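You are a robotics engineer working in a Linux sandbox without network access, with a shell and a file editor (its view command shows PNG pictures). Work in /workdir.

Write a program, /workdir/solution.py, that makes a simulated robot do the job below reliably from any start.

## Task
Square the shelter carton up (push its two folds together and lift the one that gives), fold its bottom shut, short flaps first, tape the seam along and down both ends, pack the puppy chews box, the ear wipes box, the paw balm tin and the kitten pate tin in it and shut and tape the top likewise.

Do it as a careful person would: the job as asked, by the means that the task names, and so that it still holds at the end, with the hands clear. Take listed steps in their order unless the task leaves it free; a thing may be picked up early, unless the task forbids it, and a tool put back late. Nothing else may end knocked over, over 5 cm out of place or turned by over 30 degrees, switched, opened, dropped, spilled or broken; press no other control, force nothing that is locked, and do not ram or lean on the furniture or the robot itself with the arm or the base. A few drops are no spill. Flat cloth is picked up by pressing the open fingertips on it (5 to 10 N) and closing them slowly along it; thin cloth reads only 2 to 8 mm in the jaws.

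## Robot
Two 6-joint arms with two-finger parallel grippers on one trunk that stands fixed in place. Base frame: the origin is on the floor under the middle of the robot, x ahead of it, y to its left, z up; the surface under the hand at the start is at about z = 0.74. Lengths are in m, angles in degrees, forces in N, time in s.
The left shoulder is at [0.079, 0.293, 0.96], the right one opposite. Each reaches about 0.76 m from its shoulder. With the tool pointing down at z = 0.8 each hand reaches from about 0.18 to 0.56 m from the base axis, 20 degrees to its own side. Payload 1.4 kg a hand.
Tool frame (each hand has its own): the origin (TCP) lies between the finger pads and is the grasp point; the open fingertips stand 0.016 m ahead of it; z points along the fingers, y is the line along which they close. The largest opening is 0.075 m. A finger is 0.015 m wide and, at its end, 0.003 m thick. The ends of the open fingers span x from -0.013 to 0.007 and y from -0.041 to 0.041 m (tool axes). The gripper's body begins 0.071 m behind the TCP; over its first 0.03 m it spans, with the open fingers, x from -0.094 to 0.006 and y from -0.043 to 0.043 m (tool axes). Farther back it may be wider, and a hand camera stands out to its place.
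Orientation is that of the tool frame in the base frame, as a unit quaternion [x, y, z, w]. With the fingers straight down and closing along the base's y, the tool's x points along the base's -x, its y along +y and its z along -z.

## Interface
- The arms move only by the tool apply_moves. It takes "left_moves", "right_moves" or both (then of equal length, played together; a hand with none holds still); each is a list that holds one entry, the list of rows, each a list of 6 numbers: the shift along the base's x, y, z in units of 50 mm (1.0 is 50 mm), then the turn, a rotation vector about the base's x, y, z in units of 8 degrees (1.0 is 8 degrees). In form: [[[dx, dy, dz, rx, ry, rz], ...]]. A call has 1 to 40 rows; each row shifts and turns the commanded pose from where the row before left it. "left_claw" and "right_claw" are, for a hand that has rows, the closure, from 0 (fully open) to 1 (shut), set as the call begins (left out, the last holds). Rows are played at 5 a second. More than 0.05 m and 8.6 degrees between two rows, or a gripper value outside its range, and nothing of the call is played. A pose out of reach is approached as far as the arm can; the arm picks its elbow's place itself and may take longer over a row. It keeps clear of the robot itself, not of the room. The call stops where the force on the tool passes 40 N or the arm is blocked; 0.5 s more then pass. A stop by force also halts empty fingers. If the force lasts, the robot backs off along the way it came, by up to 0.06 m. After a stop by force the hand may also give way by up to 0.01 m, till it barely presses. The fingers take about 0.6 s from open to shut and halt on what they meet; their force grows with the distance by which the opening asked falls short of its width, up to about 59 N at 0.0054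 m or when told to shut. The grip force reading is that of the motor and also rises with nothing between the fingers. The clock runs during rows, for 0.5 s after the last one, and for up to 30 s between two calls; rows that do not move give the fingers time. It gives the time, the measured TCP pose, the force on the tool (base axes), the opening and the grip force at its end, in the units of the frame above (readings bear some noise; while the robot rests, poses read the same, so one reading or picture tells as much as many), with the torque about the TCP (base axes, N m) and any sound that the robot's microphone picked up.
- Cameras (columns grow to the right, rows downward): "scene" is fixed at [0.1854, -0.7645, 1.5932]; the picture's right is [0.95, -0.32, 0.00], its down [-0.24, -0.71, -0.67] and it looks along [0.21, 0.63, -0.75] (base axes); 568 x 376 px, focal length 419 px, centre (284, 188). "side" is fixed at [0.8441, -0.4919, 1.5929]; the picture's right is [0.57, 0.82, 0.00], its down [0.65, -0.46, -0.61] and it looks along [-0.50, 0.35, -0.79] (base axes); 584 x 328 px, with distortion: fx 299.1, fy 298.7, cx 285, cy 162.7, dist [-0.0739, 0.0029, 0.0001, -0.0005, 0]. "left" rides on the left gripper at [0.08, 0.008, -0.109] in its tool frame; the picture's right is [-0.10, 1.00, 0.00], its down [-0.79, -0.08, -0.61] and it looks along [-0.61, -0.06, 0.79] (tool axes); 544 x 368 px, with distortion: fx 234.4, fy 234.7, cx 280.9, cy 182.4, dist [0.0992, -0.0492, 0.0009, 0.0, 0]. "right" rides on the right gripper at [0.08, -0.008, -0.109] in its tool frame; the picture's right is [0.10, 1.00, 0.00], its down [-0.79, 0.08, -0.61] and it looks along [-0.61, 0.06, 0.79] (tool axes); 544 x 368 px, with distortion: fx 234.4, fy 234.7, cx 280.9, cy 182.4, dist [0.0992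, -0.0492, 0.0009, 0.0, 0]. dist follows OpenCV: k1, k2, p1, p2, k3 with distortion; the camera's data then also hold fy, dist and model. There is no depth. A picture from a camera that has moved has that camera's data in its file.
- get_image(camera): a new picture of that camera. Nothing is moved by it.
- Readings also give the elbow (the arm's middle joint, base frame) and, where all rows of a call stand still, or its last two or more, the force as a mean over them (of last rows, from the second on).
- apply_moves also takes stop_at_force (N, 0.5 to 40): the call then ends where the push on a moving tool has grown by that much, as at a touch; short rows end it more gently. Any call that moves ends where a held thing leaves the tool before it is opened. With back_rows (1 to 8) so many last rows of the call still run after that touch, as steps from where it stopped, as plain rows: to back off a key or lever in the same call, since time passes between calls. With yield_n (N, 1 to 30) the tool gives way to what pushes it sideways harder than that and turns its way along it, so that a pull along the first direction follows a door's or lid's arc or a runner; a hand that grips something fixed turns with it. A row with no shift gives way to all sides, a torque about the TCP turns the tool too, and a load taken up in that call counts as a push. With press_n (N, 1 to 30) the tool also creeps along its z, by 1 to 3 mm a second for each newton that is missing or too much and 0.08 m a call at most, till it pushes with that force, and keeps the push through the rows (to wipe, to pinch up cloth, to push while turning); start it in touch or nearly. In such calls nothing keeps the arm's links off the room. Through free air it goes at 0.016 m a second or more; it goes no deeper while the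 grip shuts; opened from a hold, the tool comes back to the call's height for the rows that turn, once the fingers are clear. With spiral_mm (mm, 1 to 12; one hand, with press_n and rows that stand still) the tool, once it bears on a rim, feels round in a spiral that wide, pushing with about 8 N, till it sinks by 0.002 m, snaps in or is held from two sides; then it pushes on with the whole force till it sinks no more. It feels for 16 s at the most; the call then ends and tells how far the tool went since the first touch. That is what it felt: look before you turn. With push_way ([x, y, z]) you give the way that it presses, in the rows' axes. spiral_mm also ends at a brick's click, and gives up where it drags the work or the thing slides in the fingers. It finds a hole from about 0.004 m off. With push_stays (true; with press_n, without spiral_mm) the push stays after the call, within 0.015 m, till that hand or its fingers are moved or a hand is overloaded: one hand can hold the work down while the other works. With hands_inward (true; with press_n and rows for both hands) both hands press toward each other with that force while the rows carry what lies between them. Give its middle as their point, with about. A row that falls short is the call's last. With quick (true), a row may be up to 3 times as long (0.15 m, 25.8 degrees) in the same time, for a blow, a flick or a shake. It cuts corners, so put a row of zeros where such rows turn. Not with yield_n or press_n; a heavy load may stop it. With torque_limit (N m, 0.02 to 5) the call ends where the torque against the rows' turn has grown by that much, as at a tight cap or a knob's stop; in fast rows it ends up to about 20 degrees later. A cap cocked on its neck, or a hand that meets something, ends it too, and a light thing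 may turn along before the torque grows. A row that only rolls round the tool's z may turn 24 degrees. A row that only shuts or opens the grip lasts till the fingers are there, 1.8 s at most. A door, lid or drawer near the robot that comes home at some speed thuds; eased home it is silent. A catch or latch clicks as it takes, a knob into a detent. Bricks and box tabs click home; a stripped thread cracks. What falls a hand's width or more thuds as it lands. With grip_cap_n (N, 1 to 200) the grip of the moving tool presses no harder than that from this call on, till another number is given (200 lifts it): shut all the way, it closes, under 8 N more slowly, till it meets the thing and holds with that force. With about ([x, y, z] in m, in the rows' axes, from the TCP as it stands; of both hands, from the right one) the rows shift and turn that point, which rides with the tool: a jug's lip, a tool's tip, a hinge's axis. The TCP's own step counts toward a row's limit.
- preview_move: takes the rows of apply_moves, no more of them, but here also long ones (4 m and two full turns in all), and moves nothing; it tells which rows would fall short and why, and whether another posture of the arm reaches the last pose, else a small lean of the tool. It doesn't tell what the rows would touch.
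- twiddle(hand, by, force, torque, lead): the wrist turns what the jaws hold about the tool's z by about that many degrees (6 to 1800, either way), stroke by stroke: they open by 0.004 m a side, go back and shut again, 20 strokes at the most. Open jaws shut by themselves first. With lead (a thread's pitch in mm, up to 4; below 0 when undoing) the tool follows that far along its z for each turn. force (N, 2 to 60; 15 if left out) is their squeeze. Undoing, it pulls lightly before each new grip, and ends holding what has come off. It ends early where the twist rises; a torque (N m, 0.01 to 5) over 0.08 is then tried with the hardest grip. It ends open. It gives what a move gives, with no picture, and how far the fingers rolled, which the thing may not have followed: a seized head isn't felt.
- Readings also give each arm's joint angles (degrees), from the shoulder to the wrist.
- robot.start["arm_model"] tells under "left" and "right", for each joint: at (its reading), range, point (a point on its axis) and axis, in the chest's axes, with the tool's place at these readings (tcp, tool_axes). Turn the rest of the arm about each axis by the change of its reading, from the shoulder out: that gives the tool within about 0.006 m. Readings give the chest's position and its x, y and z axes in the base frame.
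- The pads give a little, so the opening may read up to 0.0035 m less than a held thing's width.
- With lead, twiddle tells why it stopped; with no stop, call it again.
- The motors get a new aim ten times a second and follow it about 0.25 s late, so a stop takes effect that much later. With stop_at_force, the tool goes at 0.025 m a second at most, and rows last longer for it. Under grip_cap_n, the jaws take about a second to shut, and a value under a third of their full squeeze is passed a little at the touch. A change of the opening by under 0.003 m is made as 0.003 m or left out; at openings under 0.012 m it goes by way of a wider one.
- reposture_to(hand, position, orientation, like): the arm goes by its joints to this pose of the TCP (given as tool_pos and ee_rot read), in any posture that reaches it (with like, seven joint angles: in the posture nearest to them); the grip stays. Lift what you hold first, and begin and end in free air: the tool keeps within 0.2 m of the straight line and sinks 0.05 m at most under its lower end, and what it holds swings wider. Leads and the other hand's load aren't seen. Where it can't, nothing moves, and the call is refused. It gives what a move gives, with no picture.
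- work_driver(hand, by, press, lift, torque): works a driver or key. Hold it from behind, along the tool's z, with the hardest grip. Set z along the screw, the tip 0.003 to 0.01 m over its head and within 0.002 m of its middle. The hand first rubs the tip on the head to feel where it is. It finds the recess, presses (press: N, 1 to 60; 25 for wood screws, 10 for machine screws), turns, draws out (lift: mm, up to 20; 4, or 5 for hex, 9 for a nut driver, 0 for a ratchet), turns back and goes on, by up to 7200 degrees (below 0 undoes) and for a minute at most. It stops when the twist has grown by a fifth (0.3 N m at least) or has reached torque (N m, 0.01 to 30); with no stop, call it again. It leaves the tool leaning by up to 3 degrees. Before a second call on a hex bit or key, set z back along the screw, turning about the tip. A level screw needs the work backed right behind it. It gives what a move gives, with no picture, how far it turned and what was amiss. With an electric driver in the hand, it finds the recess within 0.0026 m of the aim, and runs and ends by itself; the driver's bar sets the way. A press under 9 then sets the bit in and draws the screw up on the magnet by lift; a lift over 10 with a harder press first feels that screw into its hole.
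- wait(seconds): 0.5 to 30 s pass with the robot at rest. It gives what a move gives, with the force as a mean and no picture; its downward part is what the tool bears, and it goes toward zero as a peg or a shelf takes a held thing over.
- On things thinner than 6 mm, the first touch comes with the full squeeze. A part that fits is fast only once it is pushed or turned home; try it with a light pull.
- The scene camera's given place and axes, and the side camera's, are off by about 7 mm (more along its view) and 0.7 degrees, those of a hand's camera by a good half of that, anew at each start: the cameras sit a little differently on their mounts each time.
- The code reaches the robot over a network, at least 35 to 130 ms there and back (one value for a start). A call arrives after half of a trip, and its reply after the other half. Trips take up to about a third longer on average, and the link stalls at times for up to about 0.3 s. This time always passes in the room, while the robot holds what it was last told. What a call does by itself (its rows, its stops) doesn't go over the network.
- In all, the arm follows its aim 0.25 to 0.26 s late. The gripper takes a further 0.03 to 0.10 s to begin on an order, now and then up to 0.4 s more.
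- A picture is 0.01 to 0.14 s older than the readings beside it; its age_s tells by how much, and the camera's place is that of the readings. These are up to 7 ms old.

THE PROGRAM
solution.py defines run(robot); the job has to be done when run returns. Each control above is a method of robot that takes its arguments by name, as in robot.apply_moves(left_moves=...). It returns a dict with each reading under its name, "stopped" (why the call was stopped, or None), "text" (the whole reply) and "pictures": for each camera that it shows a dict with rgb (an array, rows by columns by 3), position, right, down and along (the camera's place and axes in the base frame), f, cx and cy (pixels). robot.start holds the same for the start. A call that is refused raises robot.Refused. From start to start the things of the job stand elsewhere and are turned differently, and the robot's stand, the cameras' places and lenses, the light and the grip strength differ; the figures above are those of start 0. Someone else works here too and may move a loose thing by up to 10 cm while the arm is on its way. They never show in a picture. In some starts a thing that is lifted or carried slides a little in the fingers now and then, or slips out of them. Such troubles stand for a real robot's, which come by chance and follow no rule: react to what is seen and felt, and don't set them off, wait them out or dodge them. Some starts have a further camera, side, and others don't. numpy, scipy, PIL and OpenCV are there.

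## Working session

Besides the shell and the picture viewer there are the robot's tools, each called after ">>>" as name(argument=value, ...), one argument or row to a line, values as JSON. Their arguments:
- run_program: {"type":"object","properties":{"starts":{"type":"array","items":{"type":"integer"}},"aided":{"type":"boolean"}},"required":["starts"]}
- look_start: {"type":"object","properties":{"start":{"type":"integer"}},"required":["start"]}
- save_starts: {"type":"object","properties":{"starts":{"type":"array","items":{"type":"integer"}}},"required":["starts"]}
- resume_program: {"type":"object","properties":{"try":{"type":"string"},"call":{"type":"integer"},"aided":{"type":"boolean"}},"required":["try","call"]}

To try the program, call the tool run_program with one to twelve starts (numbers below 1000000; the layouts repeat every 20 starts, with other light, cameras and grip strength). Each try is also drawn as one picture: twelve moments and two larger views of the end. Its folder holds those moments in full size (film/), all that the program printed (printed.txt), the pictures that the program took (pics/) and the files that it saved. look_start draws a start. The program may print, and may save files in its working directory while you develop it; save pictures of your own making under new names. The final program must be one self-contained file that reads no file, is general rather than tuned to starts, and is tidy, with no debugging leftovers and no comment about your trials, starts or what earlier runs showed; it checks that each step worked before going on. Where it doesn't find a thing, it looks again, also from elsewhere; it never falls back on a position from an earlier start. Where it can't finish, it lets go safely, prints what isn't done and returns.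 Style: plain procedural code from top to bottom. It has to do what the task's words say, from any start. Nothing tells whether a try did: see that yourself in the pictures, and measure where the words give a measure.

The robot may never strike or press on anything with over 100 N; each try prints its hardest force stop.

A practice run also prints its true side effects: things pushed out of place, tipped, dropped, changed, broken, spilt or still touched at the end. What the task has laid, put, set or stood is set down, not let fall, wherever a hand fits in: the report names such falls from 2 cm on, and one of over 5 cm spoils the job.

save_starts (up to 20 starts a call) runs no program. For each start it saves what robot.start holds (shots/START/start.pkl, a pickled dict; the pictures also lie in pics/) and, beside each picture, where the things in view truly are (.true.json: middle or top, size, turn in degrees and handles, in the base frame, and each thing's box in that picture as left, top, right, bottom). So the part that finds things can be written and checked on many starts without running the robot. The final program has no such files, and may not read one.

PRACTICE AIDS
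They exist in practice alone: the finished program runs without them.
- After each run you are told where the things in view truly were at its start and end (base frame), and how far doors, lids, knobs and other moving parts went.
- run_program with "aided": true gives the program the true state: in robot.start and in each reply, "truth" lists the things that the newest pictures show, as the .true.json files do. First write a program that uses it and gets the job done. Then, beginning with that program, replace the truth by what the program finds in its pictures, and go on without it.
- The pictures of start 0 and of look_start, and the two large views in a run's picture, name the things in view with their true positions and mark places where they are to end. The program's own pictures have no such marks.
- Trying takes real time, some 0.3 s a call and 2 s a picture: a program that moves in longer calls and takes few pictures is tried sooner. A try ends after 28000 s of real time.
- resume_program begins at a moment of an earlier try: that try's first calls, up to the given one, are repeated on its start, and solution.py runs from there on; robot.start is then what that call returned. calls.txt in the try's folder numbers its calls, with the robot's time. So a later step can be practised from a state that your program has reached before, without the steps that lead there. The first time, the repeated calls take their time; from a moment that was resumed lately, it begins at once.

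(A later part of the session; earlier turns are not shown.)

View /workdir/tmp/m.png

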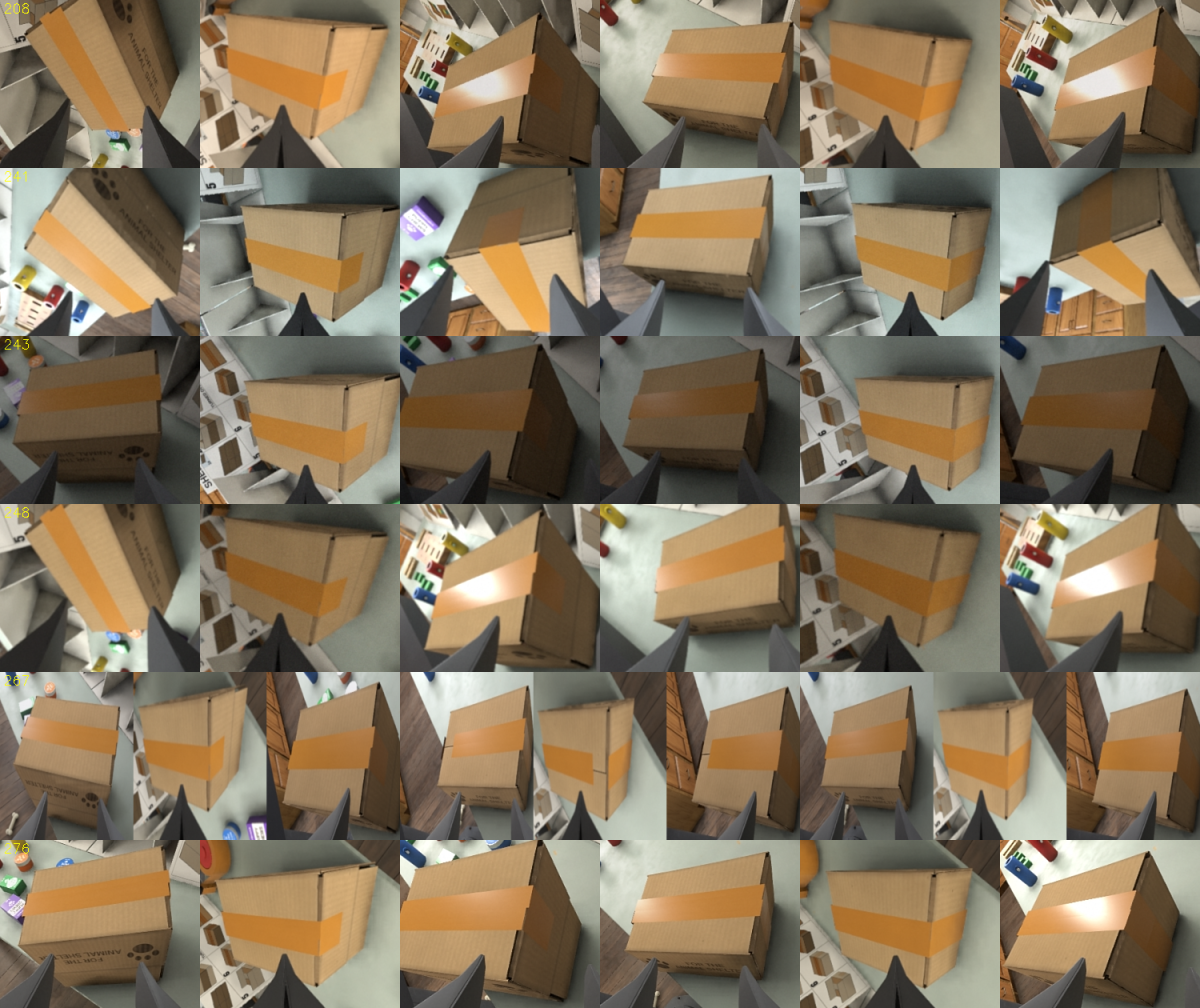

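```bash
cd /workdir && cat runs/091_start267/sum.txt | cut -c1-150; cat src/j_tape.py
```

```text
[0@0]   39 calibrated 0.77 look 0.00 err -1,4,0
   45 spot chews 0.75 err 2,9 a-0
   45 spot balm 0.87 err -5,9 a0
   45 spot pate 0.86 err 0,9 a0
[1@45][2@55][3@55][4@55]   73 look 0.59 err -3,3,0 y0 s0 f1,0,0,0 TRUE C 490,-210,746 y-6 p-0 r-0 s2 b0,0,0,0 t0,0,0,0
   111 look 0.55 err 1,5,0 y-0 s1 f0,0,0,0 TRUE C 485,-168,818 y-4 p-0 r0 s82 b0,0,0,0 t0,0,0,0
[5@111]   138 look 0.48 err 4,3,0 y-1 s1 f-1,5,0,1 TRUE C 480,-179,866 y3 p-90 r0 s87 b0,0,0,0 t1,0,0,0
[6@138][7@149][8@161][9@181]   194 gauge -4,-1,1,-7,-20 -> 2,6,5,5,4
[10@241][11@264][12@286]   *300 travel chews slid -4,-9,-6
[13@306]   311 spot pate 0.88 err -8,10 a0
   311 slot 46,40
   320 slot 46,40
[14@334]   341 spot balm 0.85 err 10,9 a0
   *345 travel balm slid 10,15,2
   352 spot balm 0.68 err 3,11 a0
   *358 lower_in carton moved -5,6,-1 y-3
[15@362]   *374 shift_good pate slid 3,11,1
   380 spot pate 0.84 err 2,11 a0
   *384 travel pate slid -12,4,-2
   390 inside ['chews', 'wipes', 'balm', 'pate'] 143cm2 chews -46,46,7 wipes 39,50,7 balm -37,-21,7 pate 28,-10,7
[16@390][17@405][18@417][19@437]   450 gauge -2,2,1,-1,-3 -> 4,5,8,10,14
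   500 bare 2
   513 gauge -2,0,1,-7,-20 -> 4,4,5,5,6
[20@560]END @573 t1229


# ---------------------------------------------------------------- taping

END = HALF_LENGTH + CARD
TAIL = 0.052
LEADER = np.array([(x, y, z) for x, y in ((0.103, -0.007), (0.131, -0.049)) for z in (0.008, 0.024)])
LEAN = 54
BEYOND = 0.0045  # The roller runs this much nearer to the robot than the readings tell.
READY = END + ROLLER_RADIUS + 0.03, -0.02, -5


def seam_point(carton, right, away, up):
    """A point given from the middle of the shut flaps' outer face."""
    along, across = seam_axes(carton)
    return carton['middle'] + right * along + away * across + (HALF_HEIGHT + CARD / 2 + up) * Z


def gun_at(carton, right, up, lean):
    """The gun's pose with its roller at a point of the seam and its handle leaning to the left.

    Low on the left wall it also cants away from the robot, which keeps the wrist off the trunk."""
    along = seam_axes(carton)[0]
    ahead, back = sin(lean) * along - cos(lean) * Z, cos(lean) * along + sin(lean) * Z
    point = seam_point(carton, right, BEYOND, up)
    cant = np.interp(point[2] - TABLE, (0.055, 0.1), (8, 0)) * (right < 0)
    R = turn(-cant * along) @ np.column_stack([ahead, back, np.cross(ahead, back)])
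    return point - R @ ROLLER, R


def rolling(carton, right, up, lean, leftward=0, down=0):
    return carrying_gun(*gun_at(carton, right, up, lean), -leftward * seam_axes(carton)[0] - down * Z)


def roller_error(right, up):
    """By how much the roller is to the right of a point of the seam, beyond it and above it."""
    p, R = gun_in_hand()
    return np.array([*seam_axes(STATE['carton']), Z]) @ (p + R @ ROLLER - seam_point(STATE['carton'], right, BEYOND, up))


def roll(steps, steadying=None, corrections=2):
    """Takes the roller through steps, making up what the soft arm leaves over in the directions in which the roller is free.

    Where the roller first presses on a face, it feels where that face is. The left hand may push against it meanwhile.
    Tells whether the roller got through; if it is caught or goes astray, it is lifted off."""
    carton, felt, trim = STATE['carton'], STATE['felt'], STATE['trim']
    for right, up, lean, leftward, down in steps:
        pressed = np.array([leftward != 0, False, down > 1])
        for left_over in range(corrections, -1, -1):
            aimed = dict(carton, middle=carton['middle'] + (felt + trim) @ [*seam_axes(carton), Z])
            ways = {'right': [rolling(aimed, right, up, lean, leftward, down)]}
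            move(ways | {'left': [steadying(0.6 * leftward)]} if steadying else ways, step=0.006)
            error = roller_error(right, up) - felt
            if np.abs(error).max() > 0.03:
                lift_gun(0.1)
                return False
            if not left_over or np.abs(error[~pressed]).max() < 0.0045:
                break
            trim[~pressed] = np.clip(trim - 0.8 * np.clip(error, -0.012, 0.012), -0.02, 0.02)[~pressed]
        first = pressed & (felt == 0)
        felt[first] = np.clip(error - 0.0025 * X, -0.008, (0.008, 0, 0.014))[first]
    return True


def gauge_gun():
    """Measures with the left camera, from both sides of the seam, how the gun sits in the fingers.

    The free edge of the tape that runs to the roller tells most about that, so it counts several times."""
    p, R = gun_in_hand()
    pics = [look_from('left', p, around(p, atan(-R[1, 1], -R[0, 1]) + aside, 25, 0.28), claw=0)[0] for aside in (-25, 25)]
    pics = [located(dict(pic, held={hand: EMPTY for hand in SIDE})) for pic in pics]
    for count in (0, 4):
        pose, agree, _ = fit_parts(pics, coloured_parts(GUN) + count * [('amber', LEADER)], p, R, vec(0.006, 0.004, 0.015, 0.1, 3, 1))
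        if agree > 60:
            p, R = pose
    place, axes = tool('right')
    STATE['gun grasp'] = R.T @ (place - p), R.T @ axes


def holding(carton, up, force=0, rightward=0):
    """The left hand with a finger on each long flap, near their left ends."""
    along = seam_axes(carton)[0]
    return touch('left', seam_point(carton, -0.085, 0, up), frame(-Z + tan(35) * along, -along), rightward * along - force * Z)


def hold_flaps():
    carton = STATE['carton']
    travel('left', holding(carton, 0.082), claw=0)
    move({'left': [holding(carton, 0.047), holding(carton, 0.03, 6)]}, step=0.01)
    for up, force, claw in ((0.017, 11, 0.25), (0.005, 13, 0.5), (0.0, 13, 0.6)):
        move({'left': [holding(carton, up, force)]}, step=0.005, claw=claw, grip_cap_n=200)
    STATE['carton'] = with_flaps(carton, 90.0, 90.0)


def last_edge():
    """The roller's steps to the left edge, round it without a load, and down the left wall."""
    r, lean = ROLLER_RADIUS, LEAN
    return [(-0.07, r, lean - 20, 0, 7), (0.008 - END, r, lean - 12, 0, 7), (0.004 - END, r + 0.003, lean - 10, 0, 0),
            (-END - r - 0.008, r + 0.002, lean - 4, 0, 0), (-END - r - 0.008, -0.011, lean, 0, 0),
            (-END - r, -0.011, lean, -7, 0.5), (-END - r, -TAIL, lean, -7, 0.5)]


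def bracing(carton, style, up, force=0, rightward=0):
    """The shut left hand on the far flap, where it steadies the carton while the gun passes."""
    right, away, bearing, tilt, spin = style
    lean = turn(bearing * Z) @ seam_axes(carton)[0]
    return touch('left', seam_point(carton, right, away, up), frame(tan(tilt) * lean - Z, -lean) @ turn(spin * Z),
                 rightward * seam_axes(carton)[0] - force * Z)


def brace_style(carton):
    """The score and style of the best way to steady the carton; the robot keeps a wide gap between its arms."""
    guns = np.vstack([placed(GUN_BALLS, *gun_at(carton, *step[:3])) for step in last_edge()])
    arms = np.vstack([aimed_arm('right', rolling(carton, *step), HANDLE_WIDTH) for step in last_edge()])
    walls = carton_boxes(carton)

    def score(style):
        pose = bracing(carton, style, 0.002)
        reach = min(ease('left', [pose, raised(pose, 0.03)], things=walls), freedom('left', bracing(carton, style, 0.002, 14)))
        if reach < 0:
            return reach - 9
        apart = ball_gap(aimed_arm('left', bracing(carton, style, 0.002, 14)), arms)
        return min(reach, ball_gap(arm_balls('left', *pose, 0.0), guns) / 0.022, (apart - 0.048) / 0.015, 3.5 + np.dot(style, (5, -10, 0, -0.025, 0)))

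    styles = itertools.product((-0.06, -0.03, 0.0), (0.048, 0.059), range(-78, 1, 10), (45, 52, 59, 66, 72), range(-90, 31, 20))
    return max((score(style), style) for style in styles)


def taping_ease(carton):
    """How well both hands can tape a carton that stands like this, clear of the boards behind it."""
    STATE['gun grasp'] = hand_on_gun(0 * Z, np.eye(3), 1)
    score = min(*(freedom('right', rolling(carton, *step), HANDLE_WIDTH) for step in [READY] + last_edge()),
                0.5 + box_gaps(placed(GUN_BALLS, *gun_at(carton, *READY)), boxes(*STATE['room'][1:])).min() / 0.02)
    return min(score, brace_style(carton)[0] / 1.1) if score > 0 else score


def tape_right_half():
    """Tapes up the right wall and on to the middle of the seam, while the left hand holds the flaps shut."""
    hold_flaps()
    carton, r = STATE['carton'], ROLLER_RADIUS
    STATE.update(felt=np.zeros(3), trim=np.zeros(3))
    through = roll([(END + r + 0.012, -TAIL, -5, 0, 0), (END + r, -TAIL, -5, 7, 0), (END + r, -0.01, -5, 7, 0), (END + r + 0.003, -0.008, -5, 0, 0),
                    (END + r, r + 0.01, -5, 0, 0), (END - 0.014, r + 0.012, -5, 0, 0), (END - 0.014, r, -5, 0, 7), (0.05, r, 0, 0, 7), (0.0, r, 5, 0, 7)],
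                   functools.partial(holding, carton, 0, 13))
    p, R = tool('left')
    move({'left': [(p + 0.003 * Z, R), (p + 0.02 * Z, R)]}, step=0.005)
    move({'left': [(p + 0.06 * Z - 0.08 * seam_axes(carton)[0], R)]})
    rest('left')
    return through


def tape_left_half():
    """Tapes the rest of the seam and down the left wall, while the left hand steadies the carton."""
    carton, beside = STATE['carton'], -END - ROLLER_RADIUS
    STATE['felt'][0] = 0
    if not roll(last_edge()[:1]):
        return
    brace = functools.partial(bracing, carton, brace_style(carton)[1])
    travel('left', brace(0.03), claw=1)
    move({'left': [brace(0.002), brace(0.002, 14)]}, step=0.008)
    steadying = functools.partial(brace, 0.002, 14)
    through = roll(last_edge()[1:3], steadying, corrections=0) and roll(last_edge()[3:] + [(beside - 0.012, -TAIL, LEAN, 0, 0)], steadying)
    move({'left': [brace(0.002), brace(0.04)]}, step=0.01)
    rest('left')
    if through:
        move({'right': [rolling(carton, beside - 0.03, 0.06, LEAN), rolling(carton, -END, 0.09, 20)]}, step=0.025)


def lay_tape():
    take_gun(1)
    lift_gun(0.06)
    travel('right', rolling(STATE['carton'], *READY))
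    check_carton()
    gauge_gun()
    if tape_right_half():
        tape_left_half()
    travel('right', carrying_gun(*raised(STATE['gun park'], 0.07)))
    lay_gun(*STATE['gun park'])


def bare_spots(carton):
    """How many points of the seam, and of the end walls below it, look like the card beside them."""
    along, wall = seam_axes(carton)[0], seam_point(carton, END, 0, -0.03)
    eyes = [eye for eye in around(wall, heading(carton) - 105, 40, 0.24) if unit(eye - wall) @ along > 0.42]
    pics, count = STATE['last look'] + look_from('right', wall, eyes, claw=0), 0
    spots = [(right, 0, Z) for right in np.linspace(-0.095, 0.095, 15)]
    spots += [(side * END, -down, side * along) for side in (1, -1) for down in (0.012, 0.022, 0.032, 0.042)]
    for right, up, normal in spots:
        points = np.array([seam_point(carton, right, away, up) for away in (-0.012, 0.012, -0.045, 0.045)])
        contrasts = [abs(sample(pic[channel], project(pic, points)).ravel() @ [0.5, 0.5, -0.5, -0.5]) for pic in pics for channel in ('warm', 'light')
                     if unit(pic['eye'][0] - points[0]) @ normal > 0.3 and visible(pic, points).all()]
        count += max(contrasts, default=1) < 0.075
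    return count


def tape_seam():
    for _ in range(3):
        stand_at(*STATE['taping stand'])
        lay_tape()
        carton = look_at_carton(STATE['carton'], with_flaps(STATE['carton'], long=50.0))
        shut = carton[upper_end(carton)][:2].min() > 75
        if shut and bare_spots(carton) < 2:
            return
    if not shut:
        raise Failed('the tape does not hold the flaps')
    print(f'The tape holds the {upper_end(carton)} shut, but part of the seam still looks bare.')
```

```bash
cd /workdir
python3 build.py 20
```

```text
(no output)
```

>>> run_program(
  starts=[400,404,409,410,411,412,413,414,415,417,418,419],
  aided=true,
)

```text
start 400: the program ran to its end; ended at 1078 s after 514 calls; force stops 0; side effects: none; picture: runs/092_start400/film.png
truly, at the start (base frame, m): puppy chews box middle [0.456, 0.196, 0.757], turned 136.0 degrees; shelter carton inside top [0.333, -0.113, 0.818], turned -113.0 degrees; ear wipes box middle [0.305, 0.231, 0.753], turned 132.0 degrees; paw balm tin middle [0.321, 0.087, 0.755], turned -167.0 degrees; kitten pate tin middle [0.426, 0.065, 0.757], turned 38.0 degrees; keeper cap middle [0.318, 0.517, 0.749], turned -98.0 degrees; treat tube middle [0.293, 0.377, 0.781], turned -88.0 degrees; shelter carton front bottom flap middle [0.293, -0.095, 0.742], turned to 0.0 degrees (shut 90.0, open 0.0); shelter carton left bottom flap middle [0.31, -0.064, 0.748], turned to 0.0 degrees (shut 90.0, open 0.0); shelter carton back bottom flap middle [0.234, -0.233, 0.751], turned to 0.0 degrees (shut 90.0, open 0.0); treat tube middle [0.403, 0.371, 0.781], turned -85.0 degrees; shelter carton left wall middle [0.388, -0.098, 0.748], turned to 2.0 degrees (shut 90.0, open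 0.0); shelter carton back wall middle [0.315, -0.268, 0.751], turned to 178.0 degrees (shut 90.0, open 0.0); spinner base middle [0.456, 0.62, 0.756], turned -91.0 degrees; shelter carton front top flap middle [0.456, -0.165, 0.742], turned to 0.0 degrees (shut 90.0, open 0.0); shelter carton left top flap middle [0.466, -0.131, 0.748], turned to 0.0 degrees (shut 90.0, open 0.0)
truly, at the end (base frame, m): shelter carton middle [0.469, -0.135, 0.792], turned -52.0 degrees; puppy chews box middle [0.412, -0.113, 0.764], turned -144.0 degrees; shelter carton inside top [0.409, -0.182, 0.748], turned -52.0 degrees; ear wipes box middle [0.47, -0.186, 0.76], turned 37.0 degrees; paw balm tin middle [0.362, -0.17, 0.762], turned 163.0 degrees; kitten pate tin middle [0.409, -0.212, 0.763], turned -95.0 degrees; shelter carton left top flap middle [0.364, -0.124, 0.839], turned to 90.0 degrees (shut 90.0, open 0.0); shelter carton left wall middle [0.34, -0.094, 0.792], turned to 89.7 degrees (shut 90.0, open 0.0); shelter carton back top flap middle [0.379, -0.206, 0.843], turned to 90.3 degrees (shut 90.0, open 0.0); shelter carton front top flap middle [0.439, -0.158, 0.843], turned to 90.3 degrees (shut 90.0, open 0.0); shelter carton left bottom flap middle [0.364, -0.124, 0.745], turned to 89.7 degrees (shut 90.0, open 0.0); shelter carton back wall middle [0.348, -0.23, 0.792], turned to 90.3 degrees (shut 90.0, open 0.0); shelter carton back bottom flap middle [0.379, -0.206, 0.742], turned to 90.0 degrees (shut 90.0, open 0.0); shelter carton front bottom flap middle [0.439, -0.158, 0.742], turned to 90.0 degrees (shut 90.0, open 0.0); red tape gun middle [0.401, -0.509, 0.769], turned 7.0 degrees; wiring chart middle [0.674, -0.046, 0.873], turned 89.0 degrees
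truly, parts that move: shelter carton front bottom flap turns from 90 (shut) to 0 (open) degrees: 0 at the start, 0 to 90.3 on the way, 90 at the end; shelter carton left bottom flap turns from 90 (shut) to 0 (open) degrees: 0 at the start, 0 to 155 on the way, 89.7 at the end; shelter carton back bottom flap turns from 90 (shut) to 0 (open) degrees: 0 at the start, 0 to 90.3 on the way, 90 at the end; shelter carton left wall turns from 90 (shut) to 0 (open) degrees: 2 at the start, 2 to 135 on the way, 89.7 at the end; shelter carton back wall turns from 90 (shut) to 0 (open) degrees: 178 at the start, 45 to 178 on the way, 90.3 at the end; shelter carton front top flap turns from 90 (shut) to 0 (open) degrees: 0 at the start, 0 to 90.3 on the way, 90.3 at the end; shelter carton left top flap turns from 90 (shut) to 0 (open) degrees: 0 at the start, -0.3 to 138.6 on the way, 90 at the end; shelter carton back top flap turns from 90 (shut) to 0 (open) degrees: 0 at the start, -0.2 to 90.3 on the way, 90.3 at the end

start 404: the program ran to its end; ended at 1141 s after 524 calls; force stops 0; side effects: none; picture: runs/092_start404/film.png
truly, at the start (base frame, m): shelter carton middle [0.431, -0.218, 0.742], turned -103.0 degrees; puppy chews box middle [0.358, -0.02, 0.757], turned -55.0 degrees; shelter carton inside top [0.388, -0.208, 0.818], turned -103.0 degrees; ear wipes box middle [0.491, 0.192, 0.753], turned 89.0 degrees; paw balm tin middle [0.407, 0.088, 0.755], turned -6.0 degrees; kitten pate tin middle [0.484, 0.015, 0.757], turned 65.0 degrees; shelter carton front bottom flap middle [0.345, -0.198, 0.742], turned to 0.0 degrees (shut 90.0, open 0.0); shelter carton left bottom flap middle [0.357, -0.165, 0.748], turned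 to 0.0 degrees (shut 90.0, open 0.0); shelter carton back bottom flap middle [0.311, -0.344, 0.751], turned to 0.0 degrees (shut 90.0, open 0.0); shelter carton left wall middle [0.44, -0.184, 0.748], turned to 2.0 degrees (shut 90.0, open 0.0); shelter carton back wall middle [0.397, -0.364, 0.751], turned to 178.0 degrees (shut 90.0, open 0.0); shelter carton right bottom flap middle [0.306, -0.379, 0.744], turned to -0.0 degrees (shut 90.0, open 0.0); treat tube middle [0.391, 0.292, 0.781], turned -93.0 degrees; shelter carton right wall middle [0.389, -0.399, 0.744], turned to 2.0 degrees (shut 90.0, open 0.0); keeper cap middle [0.429, 0.429, 0.749], turned -103.0 degrees; shelter carton left top flap middle [0.522, -0.204, 0.748], turned to 0.0 degrees (shut 90.0, open 0.0)
truly, at the end (base frame, m): shelter carton middle [0.476, -0.139, 0.792], turned -54.0 degrees; puppy chews box middle [0.42, -0.122, 0.764], turned 33.0 degrees; shelter carton inside top [0.414, -0.184, 0.748], turned -54.0 degrees; ear wipes box middle [0.473, -0.191, 0.76], turned 35.0 degrees; paw balm tin middle [0.371, -0.171, 0.762], turned 104.0 degrees; kitten pate tin middle [0.418, -0.219, 0.763], turned 142.0 degrees; shelter carton left top flap middle [0.371, -0.125, 0.839], turned to 90.4 degrees (shut 90.0, open 0.0); shelter carton left wall middle [0.348, -0.095, 0.792], turned to 89.5 degrees (shut 90.0, open 0.0); shelter carton back top flap middle [0.384, -0.208, 0.843], turned to 90.3 degrees (shut 90.0, open 0.0); shelter carton front top flap middle [0.446, -0.162, 0.843], turned to 90.3 degrees (shut 90.0, open 0.0); shelter carton left bottom flap middle [0.371, -0.125, 0.745], turned to 89.7 degrees (shut 90.0, open 0.0); shelter carton back wall middle [0.353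, -0.231, 0.792], turned to 90.5 degrees (shut 90.0, open 0.0); shelter carton right top flap middle [0.458, -0.244, 0.839], turned to 90.7 degrees (shut 90.0, open 0.0); shelter carton back bottom flap middle [0.384, -0.208, 0.742], turned to 90.0 degrees (shut 90.0, open 0.0); shelter carton front bottom flap middle [0.446, -0.162, 0.742], turned to 90.0 degrees (shut 90.0, open 0.0); shelter carton right wall middle [0.481, -0.275, 0.792], turned to 89.5 degrees (shut 90.0, open 0.0)
truly, parts that move: shelter carton front bottom flap turns from 90 (shut) to 0 (open) degrees: 0 at the start, 0 to 90.4 on the way, 90 at the end; shelter carton left bottom flap turns from 90 (shut) to 0 (open) degrees: 0 at the start, 0 to 155.4 on the way, 89.7 at the end; shelter carton back bottom flap turns from 90 (shut) to 0 (open) degrees: 0 at the start, -0.1 to 90.3 on the way, 90 at the end; shelter carton left wall turns from 90 (shut) to 0 (open) degrees: 2 at the start, 2 to 135 on the way, 89.5 at the end; shelter carton back wall turns from 90 (shut) to 0 (open) degrees: 178 at the start, 45 to 178 on the way, 90.5 at the end; shelter carton right bottom flap turns from 90 (shut) to 0 (open) degrees: -0 at the start, -0 to 154.4 on the way, 89.7 at the end; shelter carton right wall turns from 90 (shut) to 0 (open) degrees: 2 at the start, 2 to 135 on the way, 89.5 at the end; shelter carton left top flap turns from 90 (shut) to 0 (open) degrees: 0 at the start, -3.1 to 138.6 on the way, 90.4 at the end

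start 409: the program ran to its end; ended at 1143 s after 527 calls; force stops 0; side effects: none; picture: runs/092_start409/film.png
truly, at the start (base frame, m): puppy chews box middle [0.471, 0.225, 0.757], turned 22.0 degrees; shelter carton inside top [0.461, -0.051, 0.818], turned -108.0 degrees; ear wipes box middle [0.618, 0.245, 0.753], turned 81.0 degrees; paw balm tin middle [0.383, 0.169, 0.755], turned -66.0 degrees; kitten pate tin middle [0.621, 0.147, 0.757], turned -138.0 degrees; shelter carton back bottom flap middle [0.372, -0.18, 0.751], turned to 0.0 degrees (shut 90.0, open 0.0); shelter carton front bottom flap middle [0.419, -0.037, 0.742], turned to 0.0 degrees (shut 90.0, open 0.0); shelter carton right bottom flap middle [0.365, -0.214, 0.744], turned to -0.0 degrees (shut 90.0, open 0.0); shelter carton left bottom flap middle [0.433, -0.005, 0.748], turned to 0.0 degrees (shut 90.0, open 0.0); treat tube middle [0.381, 0.375, 0.781], turned -83.0 degrees; shelter carton back wall middle [0.456, -0.207, 0.751], turned to 178.0 degrees (shut 90.0, open 0.0); shelter carton right wall middle [0.445, -0.241, 0.744], turned to 2.0 degrees (shut 90.0, open 0.0); shelter carton left wall middle [0.514, -0.032, 0.748], turned to 2.0 degrees (shut 90.0, open 0.0); treat tube middle [0.491, 0.378, 0.781], turned -80.0 degrees; shelter carton back top flap middle [0.541, -0.235, 0.751], turned to 0.0 degrees (shut 90.0, open 0.0); shelter carton right top flap middle [0.526, -0.267, 0.744], turned to -0.0 degrees (shut 90.0, open 0.0)
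truly, at the end (base frame, m): shelter carton middle [0.501, -0.134, 0.792], turned -50.0 degrees; puppy chews box middle [0.446, -0.12, 0.764], turned -145.0 degrees; shelter carton inside top [0.442, -0.183, 0.748], turned -50.0 degrees; ear wipes box middle [0.501, -0.182, 0.76], turned 35.0 degrees; kitten pate tin middle [0.463, -0.234, 0.764], turned -144.0 degrees; shelter carton left top flap middle [0.395, -0.126, 0.839], turned to 90.0 degrees (shut 90.0, open 0.0); shelter carton left wall middle [0.37, -0.097, 0.792], turned to 89.8 degrees (shut 90.0, open 0.0); shelter carton back top flap middle [0.412, -0.208, 0.843], turned to 90.3 degrees (shut 90.0, open 0.0); shelter carton front top flap middle [0.472, -0.158, 0.843], turned to 90.3 degrees (shut 90.0, open 0.0); shelter carton back wall middle [0.383, -0.232, 0.792], turned to 90.2 degrees (shut 90.0, open 0.0); shelter carton right top flap middle [0.489, -0.24, 0.839], turned to 90.0 degrees (shut 90.0, open 0.0); shelter carton back bottom flap middle [0.412, -0.208, 0.742], turned to 90.0 degrees (shut 90.0, open 0.0); shelter carton right wall middle [0.513, -0.269, 0.792], turned to 89.8 degrees (shut 90.0, open 0.0); shelter carton right bottom flap middle [0.489, -0.24, 0.745], turned to 89.7 degrees (shut 90.0, open 0.0); red tape gun middle [0.531, -0.464, 0.769], turned 7.0 degrees
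truly, parts that move: shelter carton back bottom flap turns from 90 (shut) to 0 (open) degrees: 0 at the start, 0 to 90.3 on the way, 90 at the end; shelter carton front bottom flap turns from 90 (shut) to 0 (open) degrees: 0 at the start, 0 to 90.4 on the way, 90 at the end; shelter carton right bottom flap turns from 90 (shut) to 0 (open) degrees: -0 at the start, -0 to 154.3 on the way, 89.7 at the end; shelter carton left bottom flap turns from 90 (shut) to 0 (open) degrees: 0 at the start, 0 to 155.2 on the way, 89.8 at the end; shelter carton back wall turns from 90 (shut) to 0 (open) degrees: 178 at the start, 45 to 178 on the way, 90.2 at the end; shelter carton right wall turns from 90 (shut) to 0 (open) degrees: 2 at the start, 2 to 135 on the way, 89.8 at the end; shelter carton left wall turns from 90 (shut) to 0 (open) degrees: 2 at the start, 2 to 135 on the way, 89.8 at the end; shelter carton back top flap turns from 90 (shut) to 0 (open) degrees: 0 at the start, -0.6 to 90.3 on the way, 90.3 at the end

start 410: the program ran to its end; ended at 1148 s after 540 calls; force stops 0; side effects: none; picture: runs/092_start410/film.png
truly, at the start (base frame, m): shelter carton middle [0.384, -0.157, 0.742], turned -81.0 degrees; puppy chews box middle [0.389, 0.061, 0.757], turned 21.0 degrees; shelter carton inside top [0.34, -0.164, 0.818], turned -81.0 degrees; ear wipes box middle [0.523, 0.121, 0.753], turned 15.0 degrees; paw balm tin middle [0.397, 0.189, 0.755], turned -70.0 degrees; kitten pate tin middle [0.554, -0.003, 0.757], turned -165.0 degrees; treat tube middle [0.32, 0.322, 0.781], turned -87.0 degrees; keeper cap middle [0.342, 0.463, 0.749], turned -97.0 degrees; shelter carton left bottom flap middle [0.295, -0.135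, 0.748], turned to 0.0 degrees (shut 90.0, open 0.0); shelter carton front bottom flap middle [0.297, -0.171, 0.742], turned to 0.0 degrees (shut 90.0, open 0.0); shelter carton left wall middle [0.379, -0.122, 0.748], turned to 2.0 degrees (shut 90.0, open 0.0); treat tube middle [0.43, 0.318, 0.781], turned -84.0 degrees; shelter carton back bottom flap middle [0.319, -0.319, 0.751], turned to 0.0 degrees (shut 90.0, open 0.0); shelter carton left top flap middle [0.463, -0.11, 0.748], turned to 0.0 degrees (shut 90.0, open 0.0); shelter carton front top flap middle [0.472, -0.144, 0.742], turned to 0.0 degrees (shut 90.0, open 0.0); shelter carton back wall middle [0.407, -0.305, 0.751], turned to 178.0 degrees (shut 90.0, open 0.0)
truly, at the end (base frame, m): shelter carton middle [0.474, -0.138, 0.792], turned -53.0 degrees; puppy chews box middle [0.419, -0.118, 0.764], turned -146.0 degrees; shelter carton inside top [0.413, -0.184, 0.748], turned -53.0 degrees; ear wipes box middle [0.471, -0.189, 0.76], turned 37.0 degrees; paw balm tin middle [0.372, -0.171, 0.762], turned 176.0 degrees; kitten pate tin middle [0.417, -0.219, 0.763], turned 45.0 degrees; shelter carton left top flap middle [0.369, -0.126, 0.839], turned to 90.1 degrees (shut 90.0, open 0.0); shelter carton left wall middle [0.346, -0.096, 0.792], turned to 89.5 degrees (shut 90.0, open 0.0); shelter carton back top flap middle [0.383, -0.209, 0.843], turned to 90.3 degrees (shut 90.0, open 0.0); shelter carton front top flap middle [0.444, -0.161, 0.843], turned to 90.3 degrees (shut 90.0, open 0.0); shelter carton left bottom flap middle [0.369, -0.126, 0.745], turned to 89.7 degrees (shut 90.0, open 0.0); shelter carton back wall middle [0.352, -0.232, 0.792], turned to 90.5 degrees (shut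 90.0, open 0.0); shelter carton right top flap middle [0.458, -0.244, 0.839], turned to 90.4 degrees (shut 90.0, open 0.0); shelter carton back bottom flap middle [0.383, -0.209, 0.742], turned to 90.0 degrees (shut 90.0, open 0.0); shelter carton front bottom flap middle [0.444, -0.161, 0.742], turned to 90.0 degrees (shut 90.0, open 0.0); shelter carton right wall middle [0.481, -0.274, 0.792], turned to 89.5 degrees (shut 90.0, open 0.0)
truly, parts that move: shelter carton left bottom flap turns from 90 (shut) to 0 (open) degrees: 0 at the start, 0 to 155.5 on the way, 89.7 at the end; shelter carton front bottom flap turns from 90 (shut) to 0 (open) degrees: 0 at the start, 0 to 90.4 on the way, 90 at the end; shelter carton left wall turns from 90 (shut) to 0 (open) degrees: 2 at the start, 2 to 135 on the way, 89.5 at the end; shelter carton back bottom flap turns from 90 (shut) to 0 (open) degrees: 0 at the start, 0 to 90.3 on the way, 90 at the end; shelter carton left top flap turns from 90 (shut) to 0 (open) degrees: 0 at the start, -3.4 to 138.6 on the way, 90.1 at the end; shelter carton front top flap turns from 90 (shut) to 0 (open) degrees: 0 at the start, -1.1 to 90.4 on the way, 90.3 at the end; shelter carton back wall turns from 90 (shut) to 0 (open) degrees: 178 at the start, 45 to 178 on the way, 90.5 at the end; shelter carton back top flap turns from 90 (shut) to 0 (open) degrees: 0 at the start, -0.4 to 90.4 on the way, 90.3 at the end

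start 411: the program ran to its end; ended at 1121 s after 536 calls; force stops 0; side effects: none; picture: runs/092_start411/film.png
truly, at the start (base frame, m): shelter carton middle [0.423, -0.143, 0.742], turned -91.0 degrees; puppy chews box middle [0.387, 0.04, 0.757], turned -52.0 degrees; shelter carton inside top [0.379, -0.142, 0.818], turned -91.0 degrees; ear wipes box middle [0.555, 0.145, 0.753], turned 108.0 degrees; paw balm tin middle [0.421, 0.172, 0.755], turned 9.0 degrees; kitten pate tin middle [0.517, 0.038, 0.757], turned -133.0 degrees; shelter carton left bottom flap middle [0.339, -0.106, 0.748], turned to 0.0 degrees (shut 90.0, open 0.0); shelter carton front bottom flap middle [0.334, -0.141, 0.742], turned to 0.0 degrees (shut 90.0, open 0.0); shelter carton left wall middle [0.424, -0.108, 0.748], turned to 2.0 degrees (shut 90.0, open 0.0); shelter carton back bottom flap middle [0.331, -0.291, 0.751], turned to 0.0 degrees (shut 90.0, open 0.0); treat tube middle [0.376, 0.361, 0.781], turned -89.0 degrees; shelter carton back wall middle [0.42, -0.293, 0.751], turned to 178.0 degrees (shut 90.0, open 0.0); shelter carton left top flap middle [0.509, -0.109, 0.748], turned to 0.0 degrees (shut 90.0, open 0.0); shelter carton right bottom flap middle [0.335, -0.326, 0.744], turned to -0.0 degrees (shut 90.0, open 0.0); treat tube middle [0.485, 0.353, 0.781], turned -86.0 degrees; shelter carton front top flap middle [0.512, -0.145, 0.742], turned to 0.0 degrees (shut 90.0, open 0.0)
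truly, at the end (base frame, m): shelter carton middle [0.465, -0.129, 0.792], turned -55.0 degrees; puppy chews box middle [0.409, -0.107, 0.764], turned -149.0 degrees; shelter carton inside top [0.402, -0.173, 0.748], turned -55.0 degrees; ear wipes box middle [0.462, -0.181, 0.76], turned 37.0 degrees; paw balm tin middle [0.359, -0.158, 0.762], turned -162.0 degrees; kitten pate tin middle [0.404, -0.208, 0.763], turned -38.0 degrees; shelter carton left top flap middle [0.36, -0.113, 0.839], turned to 90.0 degrees (shut 90.0, open 0.0); shelter carton left wall middle [0.338, -0.082, 0.792], turned to 89.6 degrees (shut 90.0, open 0.0); shelter carton back top flap middle [0.371, -0.196, 0.843], turned to 90.3 degrees (shut 90.0, open 0.0); shelter carton front top flap middle [0.434, -0.151, 0.843], turned to 90.3 degrees (shut 90.0, open 0.0); shelter carton left bottom flap middle [0.36, -0.113, 0.745], turned to 89.7 degrees (shut 90.0, open 0.0); shelter carton back wall middle [0.34, -0.218, 0.792], turned to 90.4 degrees (shut 90.0, open 0.0); shelter carton right top flap middle [0.445, -0.234, 0.839], turned to 90.0 degrees (shut 90.0, open 0.0); shelter carton back bottom flap middle [0.371, -0.196, 0.742], turned to 90.0 degrees (shut 90.0, open 0.0); shelter carton right wall middle [0.467, -0.265, 0.792], turned to 89.6 degrees (shut 90.0, open 0.0); red tape gun middle [0.446, -0.491, 0.769], turned 12.0 degrees
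truly, parts that move: shelter carton left bottom flap turns from 90 (shut) to 0 (open) degrees: 0 at the start, 0 to 155.5 on the way, 89.7 at the end; shelter carton front bottom flap turns from 90 (shut) to 0 (open) degrees: 0 at the start, -1.5 to 90.3 on the way, 90.1 at the end; shelter carton left wall turns from 90 (shut) to 0 (open) degrees: 2 at the start, 2 to 135 on the way, 89.6 at the end; shelter carton back bottom flap turns from 90 (shut) to 0 (open) degrees: 0 at the start, -1.5 to 90.4 on the way, 90 at the end; shelter carton back wall turns from 90 (shut) to 0 (open) degrees: 178 at the start, 45 to 178 on the way, 90.4 at the end; shelter carton left top flap turns from 90 (shut) to 0 (open) degrees: 0 at the start, -2.8 to 138.6 on the way, 90 at the end; shelter carton right bottom flap turns from 90 (shut) to 0 (open) degrees: -0 at the start, -0 to 155 on the way, 89.8 at the end; shelter carton front top flap turns from 90 (shut) to 0 (open) degrees: 0 at the start, -0.4 to 90.4 on the way, 90.3 at the end

start 412: the program ran to its end; ended at 1095 s after 510 calls; force stops 0; side effects: none; picture: runs/092_start412/film.png
truly, at the start (base frame, m): shelter carton middle [0.483, -0.15, 0.742], turned -98.0 degrees; puppy chews box middle [0.399, 0.021, 0.757], turned -103.0 degrees; shelter carton inside top [0.439, -0.143, 0.818], turned -98.0 degrees; ear wipes box middle [0.539, 0.104, 0.753], turned 135.0 degrees; paw balm tin middle [0.563, 0.212, 0.755], turned 3.0 degrees; kitten pate tin middle [0.629, 0.002, 0.757], turned 51.0 degrees; shelter carton front bottom flap middle [0.395, -0.137, 0.742], turned to 0.0 degrees (shut 90.0, open 0.0); shelter carton left bottom flap middle [0.404, -0.103, 0.748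], turned to 0.0 degrees (shut 90.0, open 0.0); shelter carton back bottom flap middle [0.374, -0.285, 0.751], turned to 0.0 degrees (shut 90.0, open 0.0); shelter carton right bottom flap middle [0.373, -0.32, 0.744], turned to -0.0 degrees (shut 90.0, open 0.0); shelter carton left wall middle [0.488, -0.115, 0.748], turned to 2.0 degrees (shut 90.0, open 0.0); shelter carton back wall middle [0.462, -0.298, 0.751], turned to 178.0 degrees (shut 90.0, open 0.0); shelter carton right wall middle [0.457, -0.333, 0.744], turned to 2.0 degrees (shut 90.0, open 0.0); shelter carton front top flap middle [0.571, -0.162, 0.742], turned to 0.0 degrees (shut 90.0, open 0.0); shelter carton left top flap middle [0.572, -0.127, 0.748], turned to 0.0 degrees (shut 90.0, open 0.0); treat tube middle [0.462, 0.337, 0.781], turned -91.0 degrees
truly, at the end (base frame, m): shelter carton middle [0.504, -0.138, 0.792], turned -51.0 degrees; puppy chews box middle [0.447, -0.121, 0.764], turned 35.0 degrees; shelter carton inside top [0.444, -0.186, 0.748], turned -51.0 degrees; ear wipes box middle [0.499, -0.192, 0.76], turned -141.0 degrees; paw balm tin middle [0.402, -0.179, 0.762], turned -107.0 degrees; kitten pate tin middle [0.445, -0.22, 0.763], turned -54.0 degrees; shelter carton left top flap middle [0.398, -0.129, 0.839], turned to 90.0 degrees (shut 90.0, open 0.0); shelter carton left wall middle [0.374, -0.1, 0.792], turned to 89.7 degrees (shut 90.0, open 0.0); shelter carton back top flap middle [0.414, -0.211, 0.843], turned to 90.3 degrees (shut 90.0, open 0.0); shelter carton front top flap middle [0.474, -0.162, 0.843], turned to 90.3 degrees (shut 90.0, open 0.0); shelter carton left bottom flap middle [0.398, -0.129, 0.745], turned to 89.7 degrees (shut 90.0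, open 0.0); shelter carton back wall middle [0.385, -0.235, 0.792], turned to 90.3 degrees (shut 90.0, open 0.0); shelter carton back bottom flap middle [0.414, -0.211, 0.742], turned to 90.0 degrees (shut 90.0, open 0.0); shelter carton front bottom flap middle [0.474, -0.162, 0.742], turned to 90.0 degrees (shut 90.0, open 0.0); shelter carton right wall middle [0.515, -0.273, 0.792], turned to 89.7 degrees (shut 90.0, open 0.0); red tape gun middle [0.516, -0.529, 0.769], turned 2.0 degrees
truly, parts that move: shelter carton front bottom flap turns from 90 (shut) to 0 (open) degrees: 0 at the start, -1.5 to 90.3 on the way, 90 at the end; shelter carton left bottom flap turns from 90 (shut) to 0 (open) degrees: 0 at the start, 0 to 156.6 on the way, 89.7 at the end; shelter carton back bottom flap turns from 90 (shut) to 0 (open) degrees: 0 at the start, -1.5 to 90.3 on the way, 90 at the end; shelter carton right bottom flap turns from 90 (shut) to 0 (open) degrees: -0 at the start, -0 to 153.9 on the way, 89.7 at the end; shelter carton left wall turns from 90 (shut) to 0 (open) degrees: 2 at the start, 2 to 135 on the way, 89.7 at the end; shelter carton back wall turns from 90 (shut) to 0 (open) degrees: 178 at the start, 45 to 178 on the way, 90.3 at the end; shelter carton right wall turns from 90 (shut) to 0 (open) degrees: 2 at the start, 2 to 135 on the way, 89.7 at the end; shelter carton front top flap turns from 90 (shut) to 0 (open) degrees: 0 at the start, -2.3 to 90.4 on the way, 90.3 at the end

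start 413: the program ran to its end; ended at 996 s after 481 calls; force stops 0; side effects: none; picture: runs/092_start413/film.png
truly, at the start (base frame, m): shelter carton middle [0.405, -0.136, 0.742], turned -86.0 degrees; puppy chews box middle [0.353, 0.031, 0.757], turned -100.0 degrees; shelter carton inside top [0.361, -0.139, 0.818], turned -86.0 degrees; ear wipes box middle [0.434, 0.219, 0.753], turned -98.0 degrees; paw balm tin middle [0.369, 0.136, 0.755], turned 14.0 degrees; kitten pate tin middle [0.464, 0.13, 0.757], turned -68.0 degrees; keeper cap middle [0.291, 0.468, 0.749], turned -93.0 degrees; spinner base middle [0.421, 0.582, 0.756], turned -86.0 degrees; treat tube middle [0.388, 0.329, 0.781], turned -80.0 degrees; treat tube middle [0.278, 0.326, 0.781], turned -83.0 degrees; shelter carton left bottom flap middle [0.318, -0.107, 0.748], turned to 0.0 degrees (shut 90.0, open 0.0); shelter carton front bottom flap middle [0.317, -0.142, 0.742], turned to 0.0 degrees (shut 90.0, open 0.0); shelter carton back bottom flap middle [0.327, -0.292, 0.751], turned to 0.0 degrees (shut 90.0, open 0.0); shelter carton left wall middle [0.403, -0.101, 0.748], turned to 2.0 degrees (shut 90.0, open 0.0); treat tube middle [0.499, 0.317, 0.781], turned -94.0 degrees; shelter carton back wall middle [0.415, -0.286, 0.751], turned to 178.0 degrees (shut 90.0, open 0.0)
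truly, at the end (base frame, m): shelter carton middle [0.474, -0.134, 0.792], turned -54.0 degrees; puppy chews box middle [0.418, -0.119, 0.764], turned 31.0 degrees; shelter carton inside top [0.412, -0.18, 0.748], turned -54.0 degrees; ear wipes box middle [0.47, -0.19, 0.76], turned -145.0 degrees; paw balm tin middle [0.367, -0.165, 0.762], turned 41.0 degrees; kitten pate tin middle [0.414, -0.212, 0.763], turned 3.0 degrees; shelter carton left top flap middle [0.369, -0.121, 0.839], turned to 90.8 degrees (shut 90.0, open 0.0); shelter carton left wall middle [0.346, -0.09, 0.792], turned to 89.7 degrees (shut 90.0, open 0.0); shelter carton back top flap middle [0.381, -0.203, 0.843], turned to 90.4 degrees (shut 90.0, open 0.0); shelter carton front top flap middle [0.443, -0.157, 0.843], turned to 90.4 degrees (shut 90.0, open 0.0); shelter carton left bottom flap middle [0.369, -0.121, 0.745], turned to 89.7 degrees (shut 90.0, open 0.0); shelter carton back wall middle [0.351, -0.226, 0.792], turned to 90.3 degrees (shut 90.0, open 0.0); shelter carton right top flap middle [0.456, -0.239, 0.838], turned to 91.1 degrees (shut 90.0, open 0.0); shelter carton back bottom flap middle [0.381, -0.203, 0.742], turned to 90.0 degrees (shut 90.0, open 0.0); shelter carton front bottom flap middle [0.443, -0.157, 0.742], turned to 90.0 degrees (shut 90.0, open 0.0); shelter carton right wall middle [0.479, -0.27, 0.792], turned to 89.7 degrees (shut 90.0, open 0.0)
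truly, parts that move: shelter carton left bottom flap turns from 90 (shut) to 0 (open) degrees: 0 at the start, 0 to 155.7 on the way, 89.7 at the end; shelter carton front bottom flap turns from 90 (shut) to 0 (open) degrees: 0 at the start, -0.4 to 90.5 on the way, 90 at the end; shelter carton back bottom flap turns from 90 (shut) to 0 (open) degrees: 0 at the start, -0.7 to 90.4 on the way, 90 at the end; shelter carton left wall turns from 90 (shut) to 0 (open) degrees: 2 at the start, 2 to 135 on the way, 89.7 at the end; shelter carton back wall turns from 90 (shut) to 0 (open) degrees: 178 at the start, 45 to 178 on the way, 90.3 at the end; shelter carton right bottom flap turns from 90 (shut) to 0 (open) degrees: -0 at the start, -0 to 153.8 on the way, 89.8 at the end; shelter carton left top flap turns from 90 (shut) to 0 (open) degrees: 0 at the start, -1.9 to 138.7 on the way, 90.8 at the end; shelter carton front top flap turns from 90 (shut) to 0 (open) degrees: 0 at the start, 0 to 90.4 on the way, 90.4 at the end

start 414: the program ran to its end; ended at 1069 s after 500 calls; force stops 0; side effects: none; picture: runs/092_start414/film.png
truly, at the start (base frame, m): shelter carton middle [0.397, -0.105, 0.742], turned -80.0 degrees; puppy chews box middle [0.446, 0.09, 0.757], turned 119.0 degrees; shelter carton inside top [0.354, -0.113, 0.818], turned -80.0 degrees; ear wipes box middle [0.577, 0.186, 0.753], turned -6.0 degrees; paw balm tin middle [0.317, 0.159, 0.755], turned 174.0 degrees; kitten pate tin middle [0.437, 0.245, 0.757], turned 30.0 degrees; shelter carton back bottom flap middle [0.336, -0.268, 0.751], turned to 0.0 degrees (shut 90.0, open 0.0); shelter carton front bottom flap middle [0.31, -0.12, 0.742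], turned to 0.0 degrees (shut 90.0, open 0.0); shelter carton back wall middle [0.423, -0.253, 0.751], turned to 178.0 degrees (shut 90.0, open 0.0); shelter carton left bottom flap middle [0.308, -0.085, 0.748], turned to 0.0 degrees (shut 90.0, open 0.0); shelter carton left wall middle [0.391, -0.07, 0.748], turned to 2.0 degrees (shut 90.0, open 0.0); shelter carton right bottom flap middle [0.346, -0.302, 0.744], turned to -0.0 degrees (shut 90.0, open 0.0); shelter carton right wall middle [0.43, -0.287, 0.744], turned to 2.0 degrees (shut 90.0, open 0.0); shelter carton back top flap middle [0.511, -0.237, 0.751], turned to 0.0 degrees (shut 90.0, open 0.0); shelter carton front top flap middle [0.485, -0.09, 0.742], turned to 0.0 degrees (shut 90.0, open 0.0); shelter carton left top flap middle [0.475, -0.056, 0.748], turned to 0.0 degrees (shut 90.0, open 0.0)
truly, at the end (base frame, m): shelter carton middle [0.474, -0.138, 0.792], turned -53.0 degrees; puppy chews box middle [0.415, -0.115, 0.764], turned 37.0 degrees; shelter carton inside top [0.413, -0.185, 0.748], turned -53.0 degrees; ear wipes box middle [0.465, -0.186, 0.76], turned -138.0 degrees; paw balm tin middle [0.371, -0.17, 0.762], turned 164.0 degrees; kitten pate tin middle [0.412, -0.217, 0.763], turned -57.0 degrees; shelter carton left top flap middle [0.369, -0.126, 0.839], turned to 90.1 degrees (shut 90.0, open 0.0); shelter carton left wall middle [0.345, -0.096, 0.792], turned to 89.5 degrees (shut 90.0, open 0.0); shelter carton back top flap middle [0.383, -0.209, 0.843], turned to 90.3 degrees (shut 90.0, open 0.0); shelter carton front top flap middle [0.444, -0.161, 0.843], turned to 90.3 degrees (shut 90.0, open 0.0); shelter carton left bottom flap middle [0.369, -0.126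, 0.745], turned to 89.7 degrees (shut 90.0, open 0.0); shelter carton back wall middle [0.353, -0.232, 0.792], turned to 90.5 degrees (shut 90.0, open 0.0); shelter carton right top flap middle [0.458, -0.244, 0.839], turned to 90.4 degrees (shut 90.0, open 0.0); shelter carton back bottom flap middle [0.383, -0.209, 0.742], turned to 90.0 degrees (shut 90.0, open 0.0); shelter carton front bottom flap middle [0.444, -0.161, 0.742], turned to 90.0 degrees (shut 90.0, open 0.0); shelter carton right wall middle [0.481, -0.274, 0.792], turned to 89.5 degrees (shut 90.0, open 0.0)
truly, parts that move: shelter carton back bottom flap turns from 90 (shut) to 0 (open) degrees: 0 at the start, 0 to 90.4 on the way, 90 at the end; shelter carton front bottom flap turns from 90 (shut) to 0 (open) degrees: 0 at the start, 0 to 90.4 on the way, 90 at the end; shelter carton back wall turns from 90 (shut) to 0 (open) degrees: 178 at the start, 45 to 178 on the way, 90.5 at the end; shelter carton left bottom flap turns from 90 (shut) to 0 (open) degrees: 0 at the start, 0 to 154.8 on the way, 89.7 at the end; shelter carton left wall turns from 90 (shut) to 0 (open) degrees: 2 at the start, 2 to 135 on the way, 89.5 at the end; shelter carton right bottom flap turns from 90 (shut) to 0 (open) degrees: -0 at the start, -0 to 155.2 on the way, 89.8 at the end; shelter carton right wall turns from 90 (shut) to 0 (open) degrees: 2 at the start, 2 to 135 on the way, 89.5 at the end; shelter carton back top flap turns from 90 (shut) to 0 (open) degrees: 0 at the start, 0 to 90.4 on the way, 90.3 at the end

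start 415: the program ran to its end; ended at 417 s after 217 calls; force stops 0; side effects: none; picture: runs/092_start415/film.png
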